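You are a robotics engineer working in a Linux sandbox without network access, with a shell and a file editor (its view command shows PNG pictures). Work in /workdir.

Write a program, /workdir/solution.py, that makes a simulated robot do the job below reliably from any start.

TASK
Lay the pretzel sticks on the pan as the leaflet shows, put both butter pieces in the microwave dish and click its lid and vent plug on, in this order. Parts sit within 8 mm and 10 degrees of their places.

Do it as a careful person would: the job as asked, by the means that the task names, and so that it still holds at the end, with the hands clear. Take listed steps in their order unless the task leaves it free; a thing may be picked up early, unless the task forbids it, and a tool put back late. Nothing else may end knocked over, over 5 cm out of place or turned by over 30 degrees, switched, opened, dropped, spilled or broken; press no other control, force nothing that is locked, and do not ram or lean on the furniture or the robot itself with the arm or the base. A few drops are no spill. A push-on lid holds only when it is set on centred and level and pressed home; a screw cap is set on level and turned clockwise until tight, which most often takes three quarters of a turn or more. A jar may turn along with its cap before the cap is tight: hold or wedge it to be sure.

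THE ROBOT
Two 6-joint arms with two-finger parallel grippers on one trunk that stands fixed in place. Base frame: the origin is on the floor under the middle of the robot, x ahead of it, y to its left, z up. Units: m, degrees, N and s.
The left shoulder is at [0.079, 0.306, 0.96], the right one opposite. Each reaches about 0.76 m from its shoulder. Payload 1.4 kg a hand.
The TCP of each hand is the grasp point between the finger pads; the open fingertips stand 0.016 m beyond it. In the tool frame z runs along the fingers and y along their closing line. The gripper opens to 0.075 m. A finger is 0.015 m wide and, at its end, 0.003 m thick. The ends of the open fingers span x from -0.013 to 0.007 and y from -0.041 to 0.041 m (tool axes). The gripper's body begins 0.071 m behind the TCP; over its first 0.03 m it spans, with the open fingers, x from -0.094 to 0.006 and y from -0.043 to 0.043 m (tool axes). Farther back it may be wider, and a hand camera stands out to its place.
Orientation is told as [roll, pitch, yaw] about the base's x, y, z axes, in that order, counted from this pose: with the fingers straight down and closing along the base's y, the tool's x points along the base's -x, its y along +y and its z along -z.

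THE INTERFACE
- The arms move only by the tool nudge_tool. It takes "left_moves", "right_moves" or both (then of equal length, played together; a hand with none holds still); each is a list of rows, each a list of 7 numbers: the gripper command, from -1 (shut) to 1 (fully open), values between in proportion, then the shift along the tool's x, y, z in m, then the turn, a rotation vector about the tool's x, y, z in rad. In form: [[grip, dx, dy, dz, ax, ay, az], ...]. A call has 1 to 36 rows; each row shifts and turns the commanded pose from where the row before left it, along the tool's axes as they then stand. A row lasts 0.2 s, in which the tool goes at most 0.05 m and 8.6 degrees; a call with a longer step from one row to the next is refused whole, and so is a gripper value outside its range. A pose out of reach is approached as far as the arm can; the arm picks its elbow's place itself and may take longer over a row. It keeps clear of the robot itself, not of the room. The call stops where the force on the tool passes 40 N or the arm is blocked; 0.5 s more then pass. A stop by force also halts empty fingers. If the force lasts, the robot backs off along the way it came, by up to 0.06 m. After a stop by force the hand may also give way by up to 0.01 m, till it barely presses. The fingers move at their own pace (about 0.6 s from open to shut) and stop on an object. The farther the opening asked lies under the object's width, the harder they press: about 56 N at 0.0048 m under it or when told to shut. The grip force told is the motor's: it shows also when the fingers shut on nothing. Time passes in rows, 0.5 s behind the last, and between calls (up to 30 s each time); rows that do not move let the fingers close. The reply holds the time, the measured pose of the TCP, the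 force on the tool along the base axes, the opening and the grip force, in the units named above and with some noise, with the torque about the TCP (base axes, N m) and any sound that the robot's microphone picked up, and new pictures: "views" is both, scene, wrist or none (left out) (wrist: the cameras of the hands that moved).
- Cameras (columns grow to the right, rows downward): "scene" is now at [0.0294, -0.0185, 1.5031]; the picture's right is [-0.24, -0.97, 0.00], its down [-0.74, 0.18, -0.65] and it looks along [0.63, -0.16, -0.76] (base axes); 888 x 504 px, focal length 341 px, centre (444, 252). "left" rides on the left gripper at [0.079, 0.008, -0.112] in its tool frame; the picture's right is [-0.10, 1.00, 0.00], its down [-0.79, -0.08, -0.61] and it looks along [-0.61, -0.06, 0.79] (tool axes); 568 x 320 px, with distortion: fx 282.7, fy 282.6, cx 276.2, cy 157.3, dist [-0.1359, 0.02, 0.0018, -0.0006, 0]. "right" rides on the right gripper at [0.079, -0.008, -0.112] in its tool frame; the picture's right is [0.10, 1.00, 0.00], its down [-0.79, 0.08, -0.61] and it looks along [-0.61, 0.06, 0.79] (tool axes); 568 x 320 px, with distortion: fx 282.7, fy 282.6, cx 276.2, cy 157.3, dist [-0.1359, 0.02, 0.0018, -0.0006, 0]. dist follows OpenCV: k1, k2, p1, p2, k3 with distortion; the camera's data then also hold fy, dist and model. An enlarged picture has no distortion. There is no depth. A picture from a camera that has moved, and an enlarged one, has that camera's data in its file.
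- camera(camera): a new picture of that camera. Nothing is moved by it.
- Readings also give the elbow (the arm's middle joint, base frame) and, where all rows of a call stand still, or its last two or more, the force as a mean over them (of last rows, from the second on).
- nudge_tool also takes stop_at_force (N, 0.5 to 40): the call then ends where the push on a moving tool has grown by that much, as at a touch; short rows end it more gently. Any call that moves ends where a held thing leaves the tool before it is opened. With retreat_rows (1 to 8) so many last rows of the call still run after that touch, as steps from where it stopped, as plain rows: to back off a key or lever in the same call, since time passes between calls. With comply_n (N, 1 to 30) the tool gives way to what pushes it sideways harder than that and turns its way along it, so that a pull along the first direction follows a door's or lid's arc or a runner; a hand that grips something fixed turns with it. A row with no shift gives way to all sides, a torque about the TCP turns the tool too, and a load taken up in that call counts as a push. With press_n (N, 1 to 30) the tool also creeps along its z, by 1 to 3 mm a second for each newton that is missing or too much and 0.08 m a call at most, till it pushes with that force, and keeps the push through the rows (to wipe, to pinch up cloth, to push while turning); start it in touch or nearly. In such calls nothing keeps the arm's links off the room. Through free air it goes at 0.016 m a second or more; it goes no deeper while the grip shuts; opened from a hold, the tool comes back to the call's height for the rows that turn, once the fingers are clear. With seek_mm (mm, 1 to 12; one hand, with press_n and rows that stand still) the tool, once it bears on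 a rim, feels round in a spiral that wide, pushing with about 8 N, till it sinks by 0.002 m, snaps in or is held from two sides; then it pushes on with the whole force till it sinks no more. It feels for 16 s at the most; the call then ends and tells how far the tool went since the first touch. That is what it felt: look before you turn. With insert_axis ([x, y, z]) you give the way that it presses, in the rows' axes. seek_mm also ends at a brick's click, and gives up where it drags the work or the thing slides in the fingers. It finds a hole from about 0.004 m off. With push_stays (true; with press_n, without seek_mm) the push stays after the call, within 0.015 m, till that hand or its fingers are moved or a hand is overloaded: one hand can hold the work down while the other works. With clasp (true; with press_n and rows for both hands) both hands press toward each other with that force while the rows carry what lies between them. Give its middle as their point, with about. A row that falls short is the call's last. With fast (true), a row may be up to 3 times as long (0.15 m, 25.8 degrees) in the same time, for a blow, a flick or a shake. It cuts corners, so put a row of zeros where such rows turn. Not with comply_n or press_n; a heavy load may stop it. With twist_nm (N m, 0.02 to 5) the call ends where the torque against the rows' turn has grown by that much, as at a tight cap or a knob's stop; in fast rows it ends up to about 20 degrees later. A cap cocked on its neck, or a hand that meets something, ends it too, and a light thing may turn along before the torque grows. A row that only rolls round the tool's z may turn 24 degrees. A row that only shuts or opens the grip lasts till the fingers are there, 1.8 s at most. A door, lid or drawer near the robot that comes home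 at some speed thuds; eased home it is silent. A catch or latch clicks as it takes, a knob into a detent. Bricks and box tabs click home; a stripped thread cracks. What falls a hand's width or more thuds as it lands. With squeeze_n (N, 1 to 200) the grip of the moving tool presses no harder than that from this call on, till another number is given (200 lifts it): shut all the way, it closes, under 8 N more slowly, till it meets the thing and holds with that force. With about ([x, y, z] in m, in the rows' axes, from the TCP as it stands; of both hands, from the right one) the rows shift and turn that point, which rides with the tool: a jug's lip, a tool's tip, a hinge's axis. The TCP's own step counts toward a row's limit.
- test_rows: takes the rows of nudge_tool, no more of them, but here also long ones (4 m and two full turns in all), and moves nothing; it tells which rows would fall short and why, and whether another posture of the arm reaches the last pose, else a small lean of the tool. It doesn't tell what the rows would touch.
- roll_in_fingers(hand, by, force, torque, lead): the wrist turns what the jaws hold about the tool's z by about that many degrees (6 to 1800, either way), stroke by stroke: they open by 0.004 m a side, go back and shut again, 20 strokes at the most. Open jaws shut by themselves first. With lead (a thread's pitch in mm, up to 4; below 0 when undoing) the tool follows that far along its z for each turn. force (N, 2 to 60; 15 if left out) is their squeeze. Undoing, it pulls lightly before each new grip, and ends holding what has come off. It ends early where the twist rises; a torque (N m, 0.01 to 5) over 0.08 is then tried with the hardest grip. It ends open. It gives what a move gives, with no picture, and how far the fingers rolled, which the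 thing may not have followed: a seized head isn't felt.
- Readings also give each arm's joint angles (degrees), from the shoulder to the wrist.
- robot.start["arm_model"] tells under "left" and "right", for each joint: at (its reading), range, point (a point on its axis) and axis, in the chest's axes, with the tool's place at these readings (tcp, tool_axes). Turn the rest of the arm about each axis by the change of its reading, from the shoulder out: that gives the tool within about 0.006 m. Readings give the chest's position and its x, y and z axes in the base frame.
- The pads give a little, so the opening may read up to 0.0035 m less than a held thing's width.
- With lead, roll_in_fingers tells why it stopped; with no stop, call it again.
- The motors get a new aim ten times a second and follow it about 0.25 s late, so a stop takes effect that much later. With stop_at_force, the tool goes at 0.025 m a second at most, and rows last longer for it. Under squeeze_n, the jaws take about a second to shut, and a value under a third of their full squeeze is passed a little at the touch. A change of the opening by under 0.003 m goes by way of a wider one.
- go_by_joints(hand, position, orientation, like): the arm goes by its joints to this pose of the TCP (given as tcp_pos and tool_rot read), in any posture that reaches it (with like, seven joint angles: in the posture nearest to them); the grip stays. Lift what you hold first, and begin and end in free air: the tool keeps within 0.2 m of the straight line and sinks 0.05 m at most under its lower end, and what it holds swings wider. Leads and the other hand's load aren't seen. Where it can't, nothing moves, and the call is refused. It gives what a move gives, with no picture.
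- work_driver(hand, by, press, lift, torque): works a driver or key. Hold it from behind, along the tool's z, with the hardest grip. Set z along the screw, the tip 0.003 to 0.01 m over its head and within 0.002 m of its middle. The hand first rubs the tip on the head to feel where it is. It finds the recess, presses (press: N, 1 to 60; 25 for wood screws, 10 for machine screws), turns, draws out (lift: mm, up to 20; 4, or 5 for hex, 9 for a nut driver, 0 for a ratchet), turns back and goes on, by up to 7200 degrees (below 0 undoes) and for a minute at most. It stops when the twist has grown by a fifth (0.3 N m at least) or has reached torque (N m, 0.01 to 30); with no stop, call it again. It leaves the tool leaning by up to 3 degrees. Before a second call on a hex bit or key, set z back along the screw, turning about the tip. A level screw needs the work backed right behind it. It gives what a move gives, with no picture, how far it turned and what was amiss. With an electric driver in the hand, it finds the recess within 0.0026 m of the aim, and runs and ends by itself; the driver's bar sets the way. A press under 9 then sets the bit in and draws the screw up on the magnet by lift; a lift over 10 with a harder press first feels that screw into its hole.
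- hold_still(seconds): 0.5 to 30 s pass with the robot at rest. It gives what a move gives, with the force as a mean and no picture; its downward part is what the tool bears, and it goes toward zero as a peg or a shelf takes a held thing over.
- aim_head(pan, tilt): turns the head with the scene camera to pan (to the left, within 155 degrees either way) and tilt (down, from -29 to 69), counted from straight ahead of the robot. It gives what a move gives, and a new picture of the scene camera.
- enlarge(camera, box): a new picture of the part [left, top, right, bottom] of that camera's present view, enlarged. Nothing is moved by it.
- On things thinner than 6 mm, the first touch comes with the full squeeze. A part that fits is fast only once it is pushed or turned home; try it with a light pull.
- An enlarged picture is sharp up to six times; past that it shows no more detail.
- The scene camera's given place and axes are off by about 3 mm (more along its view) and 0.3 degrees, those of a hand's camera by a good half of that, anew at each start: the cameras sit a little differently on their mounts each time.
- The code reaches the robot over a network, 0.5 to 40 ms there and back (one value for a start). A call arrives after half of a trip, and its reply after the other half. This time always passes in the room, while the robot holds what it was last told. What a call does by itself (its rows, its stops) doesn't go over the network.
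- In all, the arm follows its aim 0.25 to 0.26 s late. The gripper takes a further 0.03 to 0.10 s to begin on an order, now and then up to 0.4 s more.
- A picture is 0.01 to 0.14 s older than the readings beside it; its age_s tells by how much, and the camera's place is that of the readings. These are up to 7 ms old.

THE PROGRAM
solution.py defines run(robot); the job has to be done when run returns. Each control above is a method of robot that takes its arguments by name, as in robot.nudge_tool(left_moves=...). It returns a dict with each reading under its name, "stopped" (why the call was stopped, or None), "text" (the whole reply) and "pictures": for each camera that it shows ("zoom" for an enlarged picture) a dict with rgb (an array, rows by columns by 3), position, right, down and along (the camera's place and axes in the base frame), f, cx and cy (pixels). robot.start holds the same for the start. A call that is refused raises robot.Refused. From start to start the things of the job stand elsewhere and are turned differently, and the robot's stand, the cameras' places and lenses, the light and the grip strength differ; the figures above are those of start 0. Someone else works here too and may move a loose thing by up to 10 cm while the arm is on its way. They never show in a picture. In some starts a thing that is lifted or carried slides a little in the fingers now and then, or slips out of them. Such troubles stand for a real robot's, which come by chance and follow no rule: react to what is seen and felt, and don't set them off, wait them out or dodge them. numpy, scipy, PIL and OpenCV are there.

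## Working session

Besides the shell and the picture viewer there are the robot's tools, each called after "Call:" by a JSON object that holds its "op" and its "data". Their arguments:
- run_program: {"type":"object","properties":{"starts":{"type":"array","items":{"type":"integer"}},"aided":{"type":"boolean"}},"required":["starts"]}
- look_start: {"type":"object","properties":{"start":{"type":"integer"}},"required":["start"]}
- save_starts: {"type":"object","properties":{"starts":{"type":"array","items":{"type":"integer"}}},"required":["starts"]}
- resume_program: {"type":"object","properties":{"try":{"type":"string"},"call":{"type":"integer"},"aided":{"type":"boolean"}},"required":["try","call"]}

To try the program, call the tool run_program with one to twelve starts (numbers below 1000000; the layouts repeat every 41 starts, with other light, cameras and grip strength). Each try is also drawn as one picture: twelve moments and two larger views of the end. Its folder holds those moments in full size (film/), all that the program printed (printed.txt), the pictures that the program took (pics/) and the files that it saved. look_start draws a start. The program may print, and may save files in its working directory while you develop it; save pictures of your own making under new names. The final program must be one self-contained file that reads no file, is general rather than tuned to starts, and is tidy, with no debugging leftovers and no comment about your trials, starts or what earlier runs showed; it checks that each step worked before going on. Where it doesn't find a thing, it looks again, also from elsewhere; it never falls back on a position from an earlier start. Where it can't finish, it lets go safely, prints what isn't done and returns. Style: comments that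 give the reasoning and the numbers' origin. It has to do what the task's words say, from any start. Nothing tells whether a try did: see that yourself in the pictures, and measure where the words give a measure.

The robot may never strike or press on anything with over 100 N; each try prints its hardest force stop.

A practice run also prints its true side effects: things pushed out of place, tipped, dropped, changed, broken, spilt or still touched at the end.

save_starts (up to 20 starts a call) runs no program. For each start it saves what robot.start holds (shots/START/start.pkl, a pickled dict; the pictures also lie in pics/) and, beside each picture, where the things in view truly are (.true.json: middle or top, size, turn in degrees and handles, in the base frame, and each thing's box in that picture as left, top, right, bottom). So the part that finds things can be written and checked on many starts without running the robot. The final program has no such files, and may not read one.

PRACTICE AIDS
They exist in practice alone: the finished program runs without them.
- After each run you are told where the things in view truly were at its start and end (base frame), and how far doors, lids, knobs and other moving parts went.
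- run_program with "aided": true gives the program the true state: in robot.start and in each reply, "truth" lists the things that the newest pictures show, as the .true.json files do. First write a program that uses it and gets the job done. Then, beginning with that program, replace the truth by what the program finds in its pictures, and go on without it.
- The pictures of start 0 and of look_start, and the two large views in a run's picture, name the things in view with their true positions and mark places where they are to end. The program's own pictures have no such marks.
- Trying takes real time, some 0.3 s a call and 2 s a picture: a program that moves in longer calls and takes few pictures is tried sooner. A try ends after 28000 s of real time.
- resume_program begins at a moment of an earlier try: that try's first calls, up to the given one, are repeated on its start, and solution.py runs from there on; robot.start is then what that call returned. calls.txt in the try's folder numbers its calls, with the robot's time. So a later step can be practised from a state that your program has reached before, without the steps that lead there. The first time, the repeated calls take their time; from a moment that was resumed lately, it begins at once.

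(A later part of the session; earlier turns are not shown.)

View /tmp/m.png

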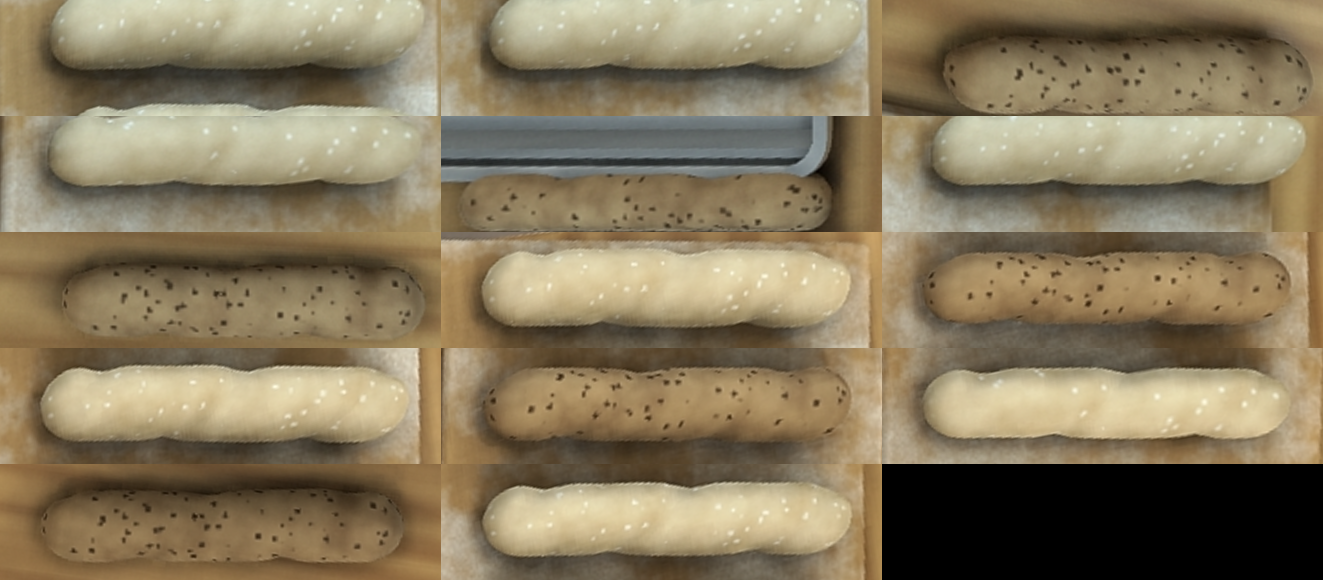

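```bash
cd /workdir && ls . src dev runs && cat build.sh && cat src/10_geometry.py src/20_shapes.py
```

```text
.:
__pycache__
build.sh
dev
pics
runs
shots
solution.py
src
start0

dev:
base0.py
c1.py
c2.py
c3.py
cal.pkl
col.py
e1.py
e2.py
f1.py
hooks.py
k1.py
kin0.py
lib.py
med_left.png
med_right.png
mont.py
s2.py
summ.py
t1.py
t2.py
t3.py
t4.py
t5.py
vis0.py
x_survey.py

runs:
002_start1
004_start25
004_start4
005_start25
006_start4
007_start0
007_start14
007_start17
007_start8
008_start30
009_start0
009_start11
009_start14
009_start17
009_start25
009_start28
009_start30
009_start32
009_start34
009_start5
010_start0
010_start11

src:
10_geometry.py
20_shapes.py
30_estimate.py
40_arm.py
50_survey.py
60_plan.py
70_job.py
#!/bin/bash
# build.sh [dev files...] : concatenates src/*.py (and dev hooks) into solution.py
out=${OUT:-solution.py}
: > $out
first=1
for f in src/*.py "$@"; do
  [ $first = 1 ] || printf '\n\n' >> $out
  first=0
  cat $f >> $out
done
python3 -m py_compile $out && wc -l $out
"""Lay the pretzel sticks on the pan, put the butter in the dish, click on its lid and vent plug.

The job runs as a loop: survey the table with the head camera, take the first step that is not
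done, do it, survey again.  A slip, a drop or a thing moved by someone else thus needs no special
plan: the next survey shows it.

The arms' readings are off by millimetres and degrees, so the true pose of each hand is estimated.
Edge models of the things are fitted to every picture, and one Kalman filter holds the things'
poses together with the errors of both arms and all cameras.

Units are m, rad and N; a pose is a 4x4 matrix; a twist is (shift, rotation vector) about the
origin of the pose that it changes.
"""
import collections
import functools
import itertools
import math

import cv2
import numpy as np
from scipy import fft
from scipy.optimize import linprog
from scipy.spatial.transform import Rotation

MM = 0.001
DEG = math.pi / 180
UP = np.array([0.0, 0.0, 1.0])
inv = np.linalg.inv
norm = np.linalg.norm


class Setback(Exception):
    """A step didn't go as planned; the table has to be looked at again."""


# ---------------------------------------------------------------------------------------------
# Poses
# ---------------------------------------------------------------------------------------------

def turn(rotation_vector):
    return cv2.Rodrigues(np.array(rotation_vector, float))[0]


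def frame(position=(0, 0, 0), rotation=np.eye(3)):
    pose = np.eye(4)
    pose[:3, :3], pose[:3, 3] = rotation, position
    return pose


def flat(x, y, z, yaw=0.0):
    return frame((x, y, z), turn((0, 0, yaw)))


def yaw_of(pose):
    return math.atan2(pose[1, 0], pose[0, 0])


def tilt_of(pose):
    return math.acos(np.clip(pose[2, 2], -1, 1))


def apply(pose, points):
    return np.asarray(points) @ pose[:3, :3].T + pose[:3, 3]


def raised(pose, height):
    return frame(pose[:3, 3] + height * UP, pose[:3, :3])


def twisted(pose, twist):
    return frame(pose[:3, 3] + twist[:3], turn(twist[3:]) @ pose[:3, :3])


def twist_to(goal, pose):
    rotation = Rotation.from_matrix(goal[:3, :3] @ pose[:3, :3].T)
    return np.r_[goal[:3, 3] - pose[:3, 3], rotation.as_rotvec()]


def lever(offset):
    """Matrix that tells a twist about one point as a twist about the point `offset` away."""
    x, y, z = offset
    matrix = np.eye(6)
    matrix[:3, 3:] = [[0, z, -y], [-z, 0, x], [y, -x, 0]]
    return matrix


def axes_of(pose):
    """Matrix that turns a twist from the pose's own axes into the base's."""
    return np.kron(np.eye(2), pose[:3, :3])


def spread(mm, degrees):
    """Standard deviations of a twist, from three (or one) lengths and three (or one) angles."""
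    return np.r_[np.broadcast_to(mm, 3) * MM, np.broadcast_to(degrees, 3) * DEG]


def unit(vectors):
    return vectors / (norm(vectors, axis=-1, keepdims=True) + 1e-12)


class Box:
    """A box with edges rounded by `radius`: the one solid used for clearance and occlusion."""

    def __init__(self, pose, half, radius=0.0):
        self.pose, self.half, self.radius = pose, np.array(half, float), radius

    @staticmethod
    def between(low, high):
        return Box(frame(np.add(low, high) / 2), np.abs(np.subtract(high, low)) / 2)

    @property
    def top(self):
        return self.pose[2, 3] + self.half[2] + self.radius

    def at(self, pose):
        return Box(pose @ self.pose, self.half, self.radius)

    def local(self, points):
        return (points - self.pose[:3, 3]) @ self.pose[:3, :3]

    def distance(self, points):
        beyond = np.abs(self.local(points)) - self.half
        return norm(np.maximum(beyond, 0), axis=-1) + np.minimum(beyond.max(-1), 0) - self.radius

    def hides(self, points, eye):
        start = self.local(eye)
        ray = self.local(points) - start + 1e-12
        half = self.half + self.radius
        a, b = (-half - start) / ray, (half - start) / ray
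        enter, leave = np.minimum(a, b).max(1), np.maximum(a, b).min(1)
        return (enter < leave) & (enter < 1) & (leave > 0)

    def grid(self, step):
        """Points throughout the box (without its rounding), at most `step` apart."""
        ticks = [np.linspace(-h, h, 1 + math.ceil(2 * h / step)) for h in self.half]
        return apply(self.pose, np.stack(np.meshgrid(*ticks), -1).reshape(-1, 3))
# ---------------------------------------------------------------------------------------------
# The things.  Their sizes are measured on the parts, in enlarged pictures.
# ---------------------------------------------------------------------------------------------

TABLE = 0.725                       # height of the table top
STICK_RADIUS = 0.0115               # a stick's axis lies this far above what it rests on
FLUTE_PITCH = 0.041
PAN_FLOOR = 0.003
BUTTER_HALF = 0.016                 # half the side of the square cross-section
DISH_FLOOR, DISH_RIM = 0.002, 0.046
DIVIDER = 0.030                     # from the dish's middle, along its x axis
LID_TOP, LID_PLATE = 0.010, 0.003   # the plate's top face over the lid's foot; its thickness
KNOB_RADIUS, KNOB_TOP = 0.016, 0.015
HEAD_RADIUS, HEAD_HALF = 0.011, 0.0065
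STEM_RADIUS, STEM_LENGTH = 0.005, 0.010

# How an edge shows: where the thing's own colour ends, as any step, as a step down or up in
# brightness going outward, or as a thin bright line.
OUTLINE, CREASE, BRIGHT, DARK, LINE = range(5)


def edge_rows(points, along, outward, look):
    """Edge points as rows: place (3), direction (3), outward direction (3), look."""
    columns = [np.broadcast_to(part, np.shape(points)) for part in (points, along, outward)]
    return np.hstack(columns + [np.full((len(points), 1), look)])


def straight(a, b, outward, look, step=0.004):
    a, b = np.array(a, float), np.array(b, float)
    count = max(2, int(norm(b - a) / step))
    return edge_rows(a + np.outer((np.arange(count) + 0.5) / count, b - a), unit(b - a), outward, look)


def rectangle(half_x, half_y, z, corner, look, step=0.005):
    """A level rectangle without its corners, which are rounded."""
    x, y = half_x - corner, half_y - corner
    return np.vstack([side for s in (-1, 1) for side in (
        straight((-x, s * half_y, z), (x, s * half_y, z), (0, s, 0), look, step),
        straight((s * half_x, -y, z), (s * half_x, y, z), (s, 0, 0), look, step * 0.6))])


def circle(radius, z, look, count=40):
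    angles = np.arange(count) * 2 * math.pi / count
    outward = np.c_[np.cos(angles), np.sin(angles), np.zeros(count)]
    return edge_rows(radius * outward + z * UP, np.cross(UP, outward), outward, look)


def box_edges(box, eye, step=0.004, creases=True):
    """An edge is outline if one of its two faces is turned to the eye, a crease if both are."""
    eye, axes, rows = box.local(eye), np.eye(3), []
    for i, j, k in ((0, 1, 2), (1, 2, 0), (2, 0, 1)):
        for a, b in itertools.product((-1, 1), repeat=2):
            facing = int(a * eye[i] > box.half[i]) + int(b * eye[j] > box.half[j])
            if facing == 1 or (facing == 2 and creases):
                outward = a * axes[i] + b * axes[j]
                middle, reach = box.pose[:3, 3] + outward * box.half, 0.92 * axes[k] * box.half
                rows.append(straight(middle - reach, middle + reach, outward,
                                     OUTLINE if facing == 1 else CREASE, step))
    return np.vstack(rows)


def cylinder_edges(radius, low, high, chamfer, eye):
    """Outline of a chamfered cylinder about z: in each direction across the view, its farthest point."""
    view = unit(eye - (low + high) / 2 * UP)
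    across = unit(np.cross(view, UP + 1e-6))
    angles = (np.arange(48) + 0.5) * math.pi / 24
    outward = np.outer(np.cos(angles), across) + np.outer(np.sin(angles), np.cross(view, across))
    outward += view * radius / norm(eye)            # the rays that graze it fan out from the eye
    end = np.abs(outward[:, 2]) > norm(outward[:, :2], axis=1)
    z = np.where(outward[:, 2] > 0, high - chamfer * ~end, low + chamfer * ~end)
    points = unit(outward * (1, 1, 0)) * (radius - chamfer * end)[:, None] + np.outer(z, UP)
    sides = [straight(s * radius * across + (low + chamfer) * UP, s * radius * across + (high - chamfer) * UP,
                      s * across, OUTLINE, 0.0018) for s in (-1, 1)]
    return np.vstack([edge_rows(points, np.cross(view, outward), outward, OUTLINE)] + sides)


def walls(half_x, half_y, thickness, height):
    return [wall for s in (-1, 1) for wall in (
        Box.between((-half_x, s * half_y, 0), (half_x, s * (half_y - thickness), height)),
        Box.between((s * half_x, -half_y, 0), (s * (half_x - thickness), half_y, height)))]


class Thing:
    """A thing with its estimated pose; x runs along its long side.

    colour: (log R/G, log G/B) with the pan's grey as zero; tint: how far that varies over it.
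    face: its top as a rounded rectangle: half length, half width, corner radius, z.
    foot: how far its origin lies above what it rests on.
    period: the turn about z after which it looks and serves the same.
    roughness: how far a fitted pose may be off because the edge model is not exact, in
    mm across the view, mm along the view and degrees.
    """
    name, count, solids = "", 1, ()
    colour, tint = (0.0, 0.0), 0.06
    foot, period = 0.0, math.pi
    roughness = (0.15, 0.3, 0.12)

    def __init__(self, pose):
        self.pose = pose            # in the base frame, or in the tool frame while held
        self.holder = None

    @property
    def place(self):
        return self.pose if self.holder is None else self.holder.pose @ self.pose

    @property
    def centre(self):
        return self.place[:3, 3]

    def boxes(self):
        place = self.place
        return [solid.at(place) for solid in self.solids]

    def edges(self, eye):
        return box_edges(self.solids[0], eye)

    def off(self, pose):
        """How far it is from that pose: (distance, angle)."""
        local = inv(pose) @ self.place
        yaw = (yaw_of(local) + self.period / 2) % self.period - self.period / 2
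        return norm(local[:3, 3]), math.hypot(yaw, tilt_of(local))


class Pan(Thing):
    name, tint, face = "pan", 0.09, (0.154, 0.093, 0.016, 0.0174)
    ridges = (np.arange(8) - 3.5) * FLUTE_PITCH
    solids = ([Box.between((-0.15, -0.088, 0), (0.15, 0.088, PAN_FLOOR))] + walls(0.1525, 0.091, 0.006, 0.018)
              + [Box.between((x - 0.0025, -0.085, 0), (x + 0.0025, 0.085, 0.013)) for x in ridges])
    lines = np.vstack([rectangle(0.1542, 0.0928, 0.0174, 0.02, OUTLINE, 0.006)] + [
        straight((x + s * 0.0022, -0.07, 0.0132), (x + s * 0.0022, 0.07, 0.0132), (s, 0, 0), BRIGHT, 0.012)
        for x in ridges[1:-1] for s in (-1, 1)])

    def edges(self, eye):
        return self.lines

    @staticmethod
    def flute(number):
        """Pose, on the pan, of a stick that lies in flute 0 to 6."""
        return flat((number - 3) * FLUTE_PITCH, 0, PAN_FLOOR + STICK_RADIUS, math.pi / 2)


class Dish(Thing):
    name, colour, tint = "dish", (0.09, 0.13), 0.09
    face, roughness = (0.1023, 0.0353, 0.007, DISH_RIM), (0.25, 0.6, 0.25)
    solids = [Box.between((-0.103, -0.036, 0), (0.103, 0.036, DISH_FLOOR))] + walls(0.103, 0.036, 0.002, DISH_RIM)
    rim = rectangle(0.1023, 0.0353, DISH_RIM - 0.0004, 0.008, LINE, 0.004)

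    def edges(self, eye):
        foot = rectangle(0.1025, 0.0355, 0.001, 0.008, OUTLINE)
        foot = foot[((eye - foot[:, :3]) * foot[:, 6:9]).sum(1) > 0]
        return np.vstack([self.rim, foot])


class DoughBoard(Thing):
    name, colour, tint = "dough board", (0.11, 0.17), 0.13
    face, roughness = (0.1675, 0.09, 0.003, 0.014), (0.6, 1.5, 0.4)
    solids = [Box.between((-0.1675, -0.09, 0), (0.1675, 0.09, 0.014))]

    def edges(self, eye):
        return rectangle(0.167, 0.0895, 0.0135, 0.008, BRIGHT, 0.007)


class ButterBoard(Thing):
    name, colour = "butter board", (0.02, 0.03)
    face, roughness = (0.1175, 0.029, 0.001, 0.006), (0.4, 1.0, 0.4)
    solids = [Box.between((-0.1175, -0.029, 0), (0.1175, 0.029, 0.006))]

    def edges(self, eye):
        return box_edges(self.solids[0], eye, 0.005, creases=False)


class Part(Thing):
    """A thing to be picked up.

    sole: points on its underside.  width: between the fingers.  squeeze, weight: N.
    grip_zone: the fingers' lowest corner goes down to the first z; the part ends at the second.
    offsets: how far from the middle, along x, it may be gripped.
    leans: by what angles about x the fingers may be off square to it as they take it or let go.
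    """
    offsets, leans, weight = (0.0,), (0.0,), 0.0


def sole(half_x, half_y, z):
    return Box(frame((0, 0, z)), (half_x, half_y, 0)).grid(0.002)


class Stick(Part):
    """A rope of dough, 27 mm wide and 23 mm high, with a shallow spiral groove."""
    face, foot, roughness = (0.0725, 0.0135, 0.013, 0.0), STICK_RADIUS, (0.7, 6.0, 2.0)
    solids, sole = [Box(frame(), (0.060, 0, 0), 0.0125)], sole(0.062, 0.002, -STICK_RADIUS)
    width, squeeze, weight, grip_zone = 0.024, 14, 0.5, (-0.007, 0.005)
    offsets, leans = np.arange(-3, 4) * 0.015, np.arange(-2, 3) * 8 * DEG

    def edges(self, eye):
        # Scaled by its semi-axes, it is a capsule of radius 1.
        scale = np.array([0.0125, 0.013, 0.0112])
        eye = eye / scale
        across = unit(np.cross(eye, (1, 0, 0)))
        angles, rows = np.linspace(-1.3, 1.3, 11), []
        for s in (-1, 1):
            end = np.array([s * 0.06, 0, 0]) / scale
            rows.append(straight(s * across - end, s * across + end, s * across, OUTLINE, 0.32))
            view = unit(eye - end)
            outward = np.outer(np.cos(angles), s * np.cross(across, view)) + np.outer(np.sin(angles), across)
            rows.append(edge_rows(end + outward, np.cross(view, outward), outward, OUTLINE))
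        return np.vstack(rows) * np.r_[np.tile(scale, 3), 1]

    def off(self, pose):
        local = inv(pose) @ self.place
        return norm(local[:3, 3]), math.acos(min(1, abs(local[0, 0])))


class SaltedStick(Stick):
    name, count, colour, flutes = "salted stick", 4, (0.09, 0.19), (0, 2, 4, 6)


class RyeStick(Stick):
    name, count, colour, flutes = "rye stick", 3, (0.19, 0.29), (1, 3, 5)


class Butter(Part):
    colour, tint = (0.09, 0.38), 0.08
    foot, roughness = BUTTER_HALF, (0.25, 1.0, 0.5)
    width, squeeze, grip_zone, leans = 2 * BUTTER_HALF, 20, (-0.002, BUTTER_HALF), np.arange(-2, 3) * 3 * DEG


class WholeButter(Butter):
    name, weight, face = "whole butter stick", 1.1, (0.06, BUTTER_HALF, 0.001, BUTTER_HALF)
    solids, sole = [Box(frame(), (0.06, BUTTER_HALF, BUTTER_HALF))], sole(0.059, 0.015, -BUTTER_HALF)
    offsets = np.arange(-2, 3) * 0.015
    bay = flat(-0.035, 0, DISH_FLOOR + BUTTER_HALF)     # its pose in the dish


class HalfButter(Butter):
    name, weight, face = "half butter stick", 0.55, (0.03, BUTTER_HALF, 0.001, BUTTER_HALF)
    solids, sole = [Box(frame(), (0.03, BUTTER_HALF, BUTTER_HALF))], sole(0.029, 0.015, -BUTTER_HALF)
    offsets = np.arange(-1, 2) * 0.015
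    bay = flat(0.0655, 0, DISH_FLOOR + BUTTER_HALF)


class Lid(Part):
    """The origin is the middle of the plate's top face, under the knob."""
    name, colour, tint = "lid", (-0.6, -0.36), 0.25
    face, foot, sole = (0.106, 0.039, 0.001, 0.0), LID_TOP, sole(0.106, 0.039, -LID_TOP)
    plate = Box.between((-0.106, -0.039, -LID_PLATE), (0.106, 0.039, 0))
    solids = [plate, Box.between((-0.098, -0.031, -LID_TOP), (0.098, 0.031, 0)),
              Box.between((-0.0125, -0.0125, 0), (0.0125, 0.0125, KNOB_TOP))]
    width, squeeze, weight, grip_zone = 2 * KNOB_RADIUS, 40, 0.5, (0.0025, KNOB_TOP)
    home = flat(0, 0, DISH_RIM + LID_PLATE)             # its pose on the dish

    def edges(self, eye):
        return np.vstack([box_edges(self.plate, eye, creases=False), circle(0.0055, KNOB_TOP, DARK, 24)])


class Plug(Part):
    """The origin is the middle of the head; the stem points along -z."""
    name, colour, tint = "vent plug", (0.02, 0.05), 0.07
    face, foot, period = (0.012, 0.012, 0.012, 0.001), HEAD_HALF + STEM_LENGTH, 15 * DEG
    roughness = (0.15, 1.5, 2.0)
    solids = [Box(frame(), (0.004, 0.004, 0), HEAD_HALF),
              Box(frame((0, 0, -HEAD_HALF - STEM_LENGTH / 2)), (0, 0, 0), STEM_RADIUS)]
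    sole = sole(0.002, 0.002, -foot)
    width, squeeze, grip_zone = 2 * HEAD_RADIUS, 30, (-0.0045, HEAD_HALF)
    home = flat(0, 0, KNOB_TOP + HEAD_HALF)             # its pose on the lid

    def edges(self, eye):
        head = cylinder_edges(HEAD_RADIUS, -HEAD_HALF, HEAD_HALF, 0.0012, eye)
        stem = cylinder_edges(STEM_RADIUS, -self.foot, -HEAD_HALF, 0.0012, eye)

        def covered(rows, radius, low, high):
            ray = unit(rows[:, :3] - eye)
            points = rows[:, None, :3] + np.linspace(-0.03, 0.03, 61)[None, :, None] * ray[:, None]
            return ((norm(points[..., :2], axis=2) < radius + 0.0005)
                    & (points[..., 2] > low - 0.0005) & (points[..., 2] < high + 0.0005)).any(1)

        return np.vstack([head[~covered(head, STEM_RADIUS, -self.foot, -HEAD_HALF)],
                          stem[~covered(stem, HEAD_RADIUS, -HEAD_HALF, HEAD_HALF)]])

    def off(self, pose):
        local = inv(pose) @ self.place
        return norm(local[:3, 3]), tilt_of(local)


# A finger is a wedge.  From the tip back, in the tool frame: z, x of its slanted edge, thickness.
# Its straight edge, on the camera's side, runs at FINGER_BACK.
FINGER = np.array([(16, -7, 4.0), (10, -11.5, 5.2), (2, -17.5, 6.5), (-8, -24, 8.4), (-18, -30, 11.8),
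                   (-30, -37, 17.0), (-45, -55, 22.5), (-60, -88, 25.0)]) * MM
FINGER_BACK = 0.005
TIP = FINGER[0, 0]


class Fingers(Thing):
    """The fingers as their own camera sees them; that tells how the camera sits on its mount."""
    roughness = (0.15, 0.5, 1.0)

    def edges(self, eye):
        rows = []
        for s in (-1, 1):
            face = s * self.holder.gap / 2
            inner = [(FINGER_BACK - MM, face, TIP)] + [(x, face, z) for z, x, _ in FINGER[:5]]
            outer = [(FINGER_BACK, face + s * thickness, z) for z, _, thickness in FINGER[:5]]
            for line, outward in ((inner, (-1, -s, 1)), (outer, (0, s, 0))):
                rows += [straight(a, b, outward, DARK, 0.0015) for a, b in zip(line, line[1:])]
        return np.vstack(rows)


def furniture(corner):
    """The fixed obstacles, placed from the table's front left corner; the tall ones are 1 cm oversize."""
    spans = [((0.0, 0.0, 0.6), (0.8, -2.0, TABLE)),             # the table
             ((0.035, -0.620, TABLE), (0.081, -0.666, 0.738)),  # the plug's rest, which is fixed to it
             ((0.295, -0.335, 1.02), (0.9, -2.0, 1.12)),        # the shelf that overhangs it
             ((0.040, -0.980, TABLE), (0.31, -1.6, 0.775)),     # the rack to the right, with its slats
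             ((0.205, -0.980, TABLE), (0.29, -1.6, 0.860)),     # its gabled boards: shoulders
             ((0.205, -1.020, TABLE), (0.29, -1.6, 0.950))]     # and peaks
    return [Box.between(low, high).at(flat(*corner, 0)) for low, high in spans]
```

```bash
cd /workdir && cat src/30_estimate.py
```

```text
# ---------------------------------------------------------------------------------------------
# Pictures, edge fitting and the filter
# ---------------------------------------------------------------------------------------------

def tones(rgb):
    """(log G, log R/G, log G/B).  Shade changes only the first, a colour cast shifts the others."""
    logs = np.log(np.asarray(rgb, np.float32) + 8)      # the 8 keeps grain in dark pixels small
    return np.stack([logs[..., 1], logs[..., 0] - logs[..., 1], logs[..., 1] - logs[..., 2]], -1)


def likeness(chroma, colour, tint):
    return np.exp(-0.5 * (((chroma - np.float32(colour)) / np.float32(tint)) ** 2).sum(-1))


def given_pose(picture):
    axes = np.c_[picture["right"], picture["down"], picture["along"]]
    return frame(picture["position"], Rotation.from_matrix(axes).as_matrix())


class View:
    """A picture and the camera (the head or an arm, unmoved since) that took it."""

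    def __init__(self, picture, camera):
        self.camera, self.given = camera, given_pose(picture)
        self.rgb = cv2.GaussianBlur(np.asarray(picture["rgb"], np.float32), (0, 0), 0.7)
        self.focal = np.array([picture["f"], picture.get("fy", picture["f"])])
        self.middle = np.array([picture["cx"], picture["cy"]]) - 0.5    # arrays count pixel centres
        self.distortion = picture.get("dist", np.zeros(5))
        self.refresh()
        self.free = np.ones(self.rgb.shape[:2], np.float32)
        for corners in camera.blinds():
            hull = cv2.convexHull(self.project(corners).round().astype(np.int32))
            cv2.fillConvexPoly(self.free, hull, 0)
        margin = 1 + 2 * int(self.focal[0] * 0.012)                     # 1.5 mm at the fingertips
        self.free = cv2.erode(self.free, np.ones((margin, margin)))

    def refresh(self):
        self.pose = self.camera.eye(self.given)
        self.eye = self.pose[:3, 3]

    def project(self, points):
        local = (np.asarray(points) - self.eye) @ self.pose[:3, :3]
        x, y = np.moveaxis(np.clip(local[..., :2] / np.maximum(local[..., 2:], MM), -2, 2), -1, 0)
        k1, k2, p1, p2, k3 = self.distortion
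        r2 = x * x + y * y
        gain = 1 + r2 * (k1 + r2 * (k2 + r2 * k3))
        return np.stack([x * gain + 2 * p1 * x * y + p2 * (r2 + 2 * x * x),
                         y * gain + 2 * p2 * x * y + p1 * (r2 + 2 * y * y)], -1) * self.focal + self.middle

    @staticmethod
    def sample(image, pixels):
        """Values at a two-dimensional array of pixels; NaN outside the picture."""
        pixels = pixels.astype(np.float32)
        return cv2.remap(image, pixels[..., 0], pixels[..., 1], cv2.INTER_LINEAR,
                         borderMode=cv2.BORDER_CONSTANT, borderValue=(math.nan,) * 4)

    def slide(self, points, height):
        """The points at that height which show in the same pixels."""
        return self.eye + (points - self.eye) * (height - self.eye[2]) / (points[..., 2:] - self.eye[2])


def match_edges(view, thing, looks, pixels, normals, window):
    """Search across each model edge for the real one: (offset in pixels, weight, was it in view)."""
    reach = math.ceil(2.5 * window.max()) + 4
    offsets = np.arange(-reach, reach + 0.1, 0.5)
    line = pixels[:, None] + offsets[None, :, None] * normals[:, None]
    along = (normals[:, ::-1] * (1, -1))[:, None]
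    profile = sum(view.sample(view.rgb, line + k * along) for k in (-1.5, 0, 1.5)) / 3
    free = np.isfinite(profile[..., 0])
    if not isinstance(thing, Fingers):
        free &= view.sample(view.free, line) > 0.5
    profile = np.nan_to_num(profile)

    def at(values, shift):
        return values[:, 6 + shift:values.shape[1] - 6 + shift]

    # Steps count relative to the local brightness.  Shadows make steps in brightness alone, so
    # steps in colour count double.
    level = (profile[..., 1] * free).sum(1, keepdims=True) / (free.sum(1, keepdims=True) + 1) + 15
    step = (at(profile, -2) - at(profile, 2)) / level[..., None]
    drop = step.mean(2)
    change = np.sqrt(drop ** 2 + 4 * ((step - drop[..., None]) ** 2).sum(2))
    grey = profile.mean(2)
    ridge = (2 * at(grey, 0) - at(grey, -4) - at(grey, 4)) / level
    looks = looks[:, None]
    strength = np.maximum(np.select([looks == BRIGHT, looks == DARK, looks == LINE], [drop, -drop, ridge], change), 0)
    own = likeness(tones(profile)[..., 1:] - view.camera.cast, thing.colour, thing.tint)
    trust = np.where(looks == OUTLINE, np.sqrt(at(own, -5)) * (1 - 0.7 * at(own, 5)), 1)
    trust = trust * at(free, -5) * at(free, 5) * strength ** 2 / (strength ** 2 + np.where(looks == OUTLINE, 0.08, 0.04) ** 2)

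    before, here, after = strength[:, :-2], strength[:, 1:-1], strength[:, 2:]
    peak = (here >= before) & (here > after)
    exact = offsets[7:-7] + np.clip(0.25 * (before - after) / np.minimum(before - 2 * here + after, -1e-9), -0.5, 0.5)
    score = peak * trust[:, 1:-1] * np.exp(-0.5 * (exact / window[:, None]) ** 2)
    best = np.arange(len(pixels)), score.argmax(1)
    centre = len(offsets) // 2
    return exact[best], score[best], free[:, centre - 5] & free[:, centre + 5]


class Fit:
    """A thing's edge model fitted to a view, starting at `start` with the covariance `prior`.

    twist: from the start to the fitted pose; information: what the edges alone tell of it;
    seen: how many edge points were in view; quality: their mean weight, 0 to 1.
    """

    def __init__(self, view, thing, start, prior, screens=()):
        values, vectors = np.linalg.eigh(prior)
        root = vectors * np.sqrt(np.maximum(values, 0))
        self.twist, self.information, self.pull = np.zeros(6), np.zeros((6, 6)), np.zeros(6)
        self.pose, self.seen, self.quality, self.surprise = start, 0, 0.0, 0.0
        scale = view.focal[0] / norm(start[:3, 3] - view.eye)
        finest = max(1.0, 1.6 * thing.roughness[0] * MM * scale)
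        widest, rounds_left = 22.0, 3
        while rounds_left:
            edges = thing.edges(apply(inv(self.pose), view.eye))
            points = apply(self.pose, edges[:, :3])
            shown = np.ones(len(edges), bool)
            for screen in screens:
                shown &= ~screen.hides(points, view.eye)
            if shown.sum() < 8:
                self.seen, self.quality = 0, 0.0
                return
            edges, points, rotation = edges[shown], points[shown], self.pose[:3, :3]
            pixels = view.project(points)
            flow = np.stack([view.project(points + 1e-5 * axis) - pixels for axis in np.eye(3)], 2) / 1e-5
            along, outward = (np.einsum("nij,nj->ni", flow, edges[:, k:k + 3] @ rotation.T) for k in (3, 6))
            normals = unit(along)[:, ::-1] * (1, -1)
            normals *= np.where((normals * outward).sum(1) < 0, -1, 1)[:, None]
            push = np.einsum("ni,nij->nj", normals, flow)
            slope = np.hstack([push, np.cross(points - self.pose[:3, 3], push)])
            # The search begins as wide as the pose is uncertain and narrows round by round.
            window = np.minimum(np.maximum(1.3 * norm(slope @ root, axis=1), 2 * finest), widest)
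            offset, weight, in_view = match_edges(view, thing, edges[:, 9], pixels, normals, window)
            self.seen = int(in_view.sum())
            self.quality = weight[in_view].sum() / max(self.seen, 1)
            if window.max() > 4 * finest and isinstance(thing, Pan):
                weight = weight * (edges[:, 9] == OUTLINE)      # one ridge looks like the next
            weighted = slope * (weight / window ** 2)[:, None]
            self.information = slope.T @ weighted
            self.pull = weighted.T @ (offset + slope @ self.twist)
            whitened = np.linalg.solve(root.T @ self.information @ root + np.eye(6), root.T @ self.pull)
            self.twist, self.surprise = root @ whitened, norm(whitened)
            self.pose = twisted(start, self.twist)
            rounds_left -= widest <= finest
            widest = max(finest, 0.7 * window.max())

    def evidence(self, prior):
        """Log likelihood of the fit under that covariance, but for a constant."""
        blend = np.eye(6) + self.information @ prior
        return 0.5 * (self.pull @ prior @ np.linalg.solve(blend, self.pull) - np.linalg.slogdet(blend)[1])


NUDGED = spread((3, 3, 0), (0, 0, 2))       # on the table
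SLID = spread((5, 0, 4), (0, 6, 0))         # between the pads, in the tool frame


class World:
    """The things on the table, and a Kalman filter over their poses and the robot's errors."""

    def __init__(self):
        self.things, self.fixed, self.corner = [], [], None
        self.slots, self.covariance = {}, np.zeros((0, 0))

    def forget(self, owner):
        if owner in self.slots:
            gone = self.slots.pop(owner)
            self.covariance = np.delete(np.delete(self.covariance, gone, 0), gone, 1)
            self.slots = {key: slot - len(gone) * (slot[0] > gone[0]) for key, slot in self.slots.items()}

    def enter(self, owner, deviations):
        """Start estimating the owner's errors afresh."""
        self.forget(owner)
        slot = self.slots[owner] = len(self.covariance) + np.arange(len(deviations))
        self.covariance = np.pad(self.covariance, (0, len(deviations)))
        self.covariance[slot, slot] = np.square(deviations)

    def loosen(self, thing, deviations):
        """Allow for the thing having shifted by so much."""
        slot = self.slots[thing]
        self.covariance[slot, slot] += np.square(deviations)

    def fade(self, slot, keep, deviations):
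        """Let errors that hold only near one posture decay towards their general spread."""
        self.covariance[slot] *= keep
        self.covariance[:, slot] *= keep
        self.covariance[slot, slot] += (1 - keep ** 2) * np.square(deviations)

    def all(self, kind):
        return [thing for thing in self.things if isinstance(thing, kind)]

    def one(self, kind):
        if not self.all(kind):
            raise Setback(f"the {kind.name} is not to be seen")
        return self.all(kind)[0]

    def screens(self, thing):
        """What may hide parts of the thing."""
        return [box for other in self.all(Part) if other is not thing and norm(other.centre - thing.centre) < 0.3
                for box in other.boxes()]

    def observe(self, view, thing, least_quality=0.3, least_seen=20):
        """Fit the thing in the view and, if it is there, learn from it.  Tells whether it is."""
        view.refresh()
        place = thing.place
        # How each estimated error shifts the thing relative to the camera.
        effect = np.zeros((6, len(self.covariance)))
        effect[:, self.slots[thing]] = np.eye(6) if thing.holder is None else axes_of(thing.holder.pose)
        if thing.holder is not None:
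            effect[:, self.slots[thing.holder]] += thing.holder.effect_on_tool(place[:3, 3])
        effect[:, self.slots[view.camera]] -= view.camera.effect_on_view(view, place[:3, 3])
        across, deep, angle = np.hypot(thing.roughness, view.camera.roughness)
        ray = unit(place[:3, 3] - view.eye)
        noise = np.diag(spread(across, (angle, angle, angle / 3)) ** 2)
        noise[:3, :3] += np.outer(ray, ray) * (deep * MM) ** 2
        prior = effect @ self.covariance @ effect.T + noise
        # The thing may have been nudged, or have slid in the fingers; the fit tells whether it has.
        slack = NUDGED if thing.holder is None else SLID * isinstance(thing, Part)
        shift = effect[:, self.slots[thing]] * slack
        wider = prior + shift @ shift.T
        fit = Fit(view, thing, place, wider, self.screens(thing))
        if fit.seen < least_seen or fit.quality < least_quality or fit.surprise > 5:
            return False
        if fit.evidence(wider) > fit.evidence(prior) + 2:
            self.loosen(thing, slack)
            prior = wider
        shared = self.covariance @ effect.T
        gain = shared @ inv(np.eye(6) + fit.information @ prior)
        self.covariance -= gain @ fit.information @ shared.T
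        self.covariance = (self.covariance + self.covariance.T) / 2
        change = gain @ fit.pull
        for owner, slot in self.slots.items():
            if isinstance(owner, Thing):
                owner.pose = twisted(owner.pose, change[slot])
            else:
                owner.correct(change[slot])
        view.refresh()
        return True


class Head:
    """The scene camera.  From 0.9 m away it only guides the hands' cameras, hence its roughness."""
    roughness = (1.2, 12.0, 1.5)

    def __init__(self, robot, world):
        self.robot, self.error, self.cast = robot, np.zeros(6), np.zeros(2)
        world.enter(self, spread((3.5, 3, 5), 0.3))     # the stated error of its mount

    def correct(self, change):
        self.error += change

    def eye(self, given):
        return twisted(given, self.error)

    def effect_on_view(self, view, point):
        return lever(point - view.eye)

    def blinds(self):
        return []

    def aim(self, pan, tilt):
        self.wide = View(self.robot.aim_head(pan=pan, tilt=tilt)["pictures"]["scene"], self)

    def zoom(self, points):
        """An enlarged view that holds these points."""
        self.wide.refresh()
        pixels = np.clip(self.wide.project(points), 0, np.array(self.wide.rgb.shape[1::-1]) - 1)
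        box = [int(value) for value in (*pixels.min(0), *pixels.max(0) + 1)]
        return View(self.robot.enlarge(camera="scene", box=box)["pictures"]["zoom"], self)
```

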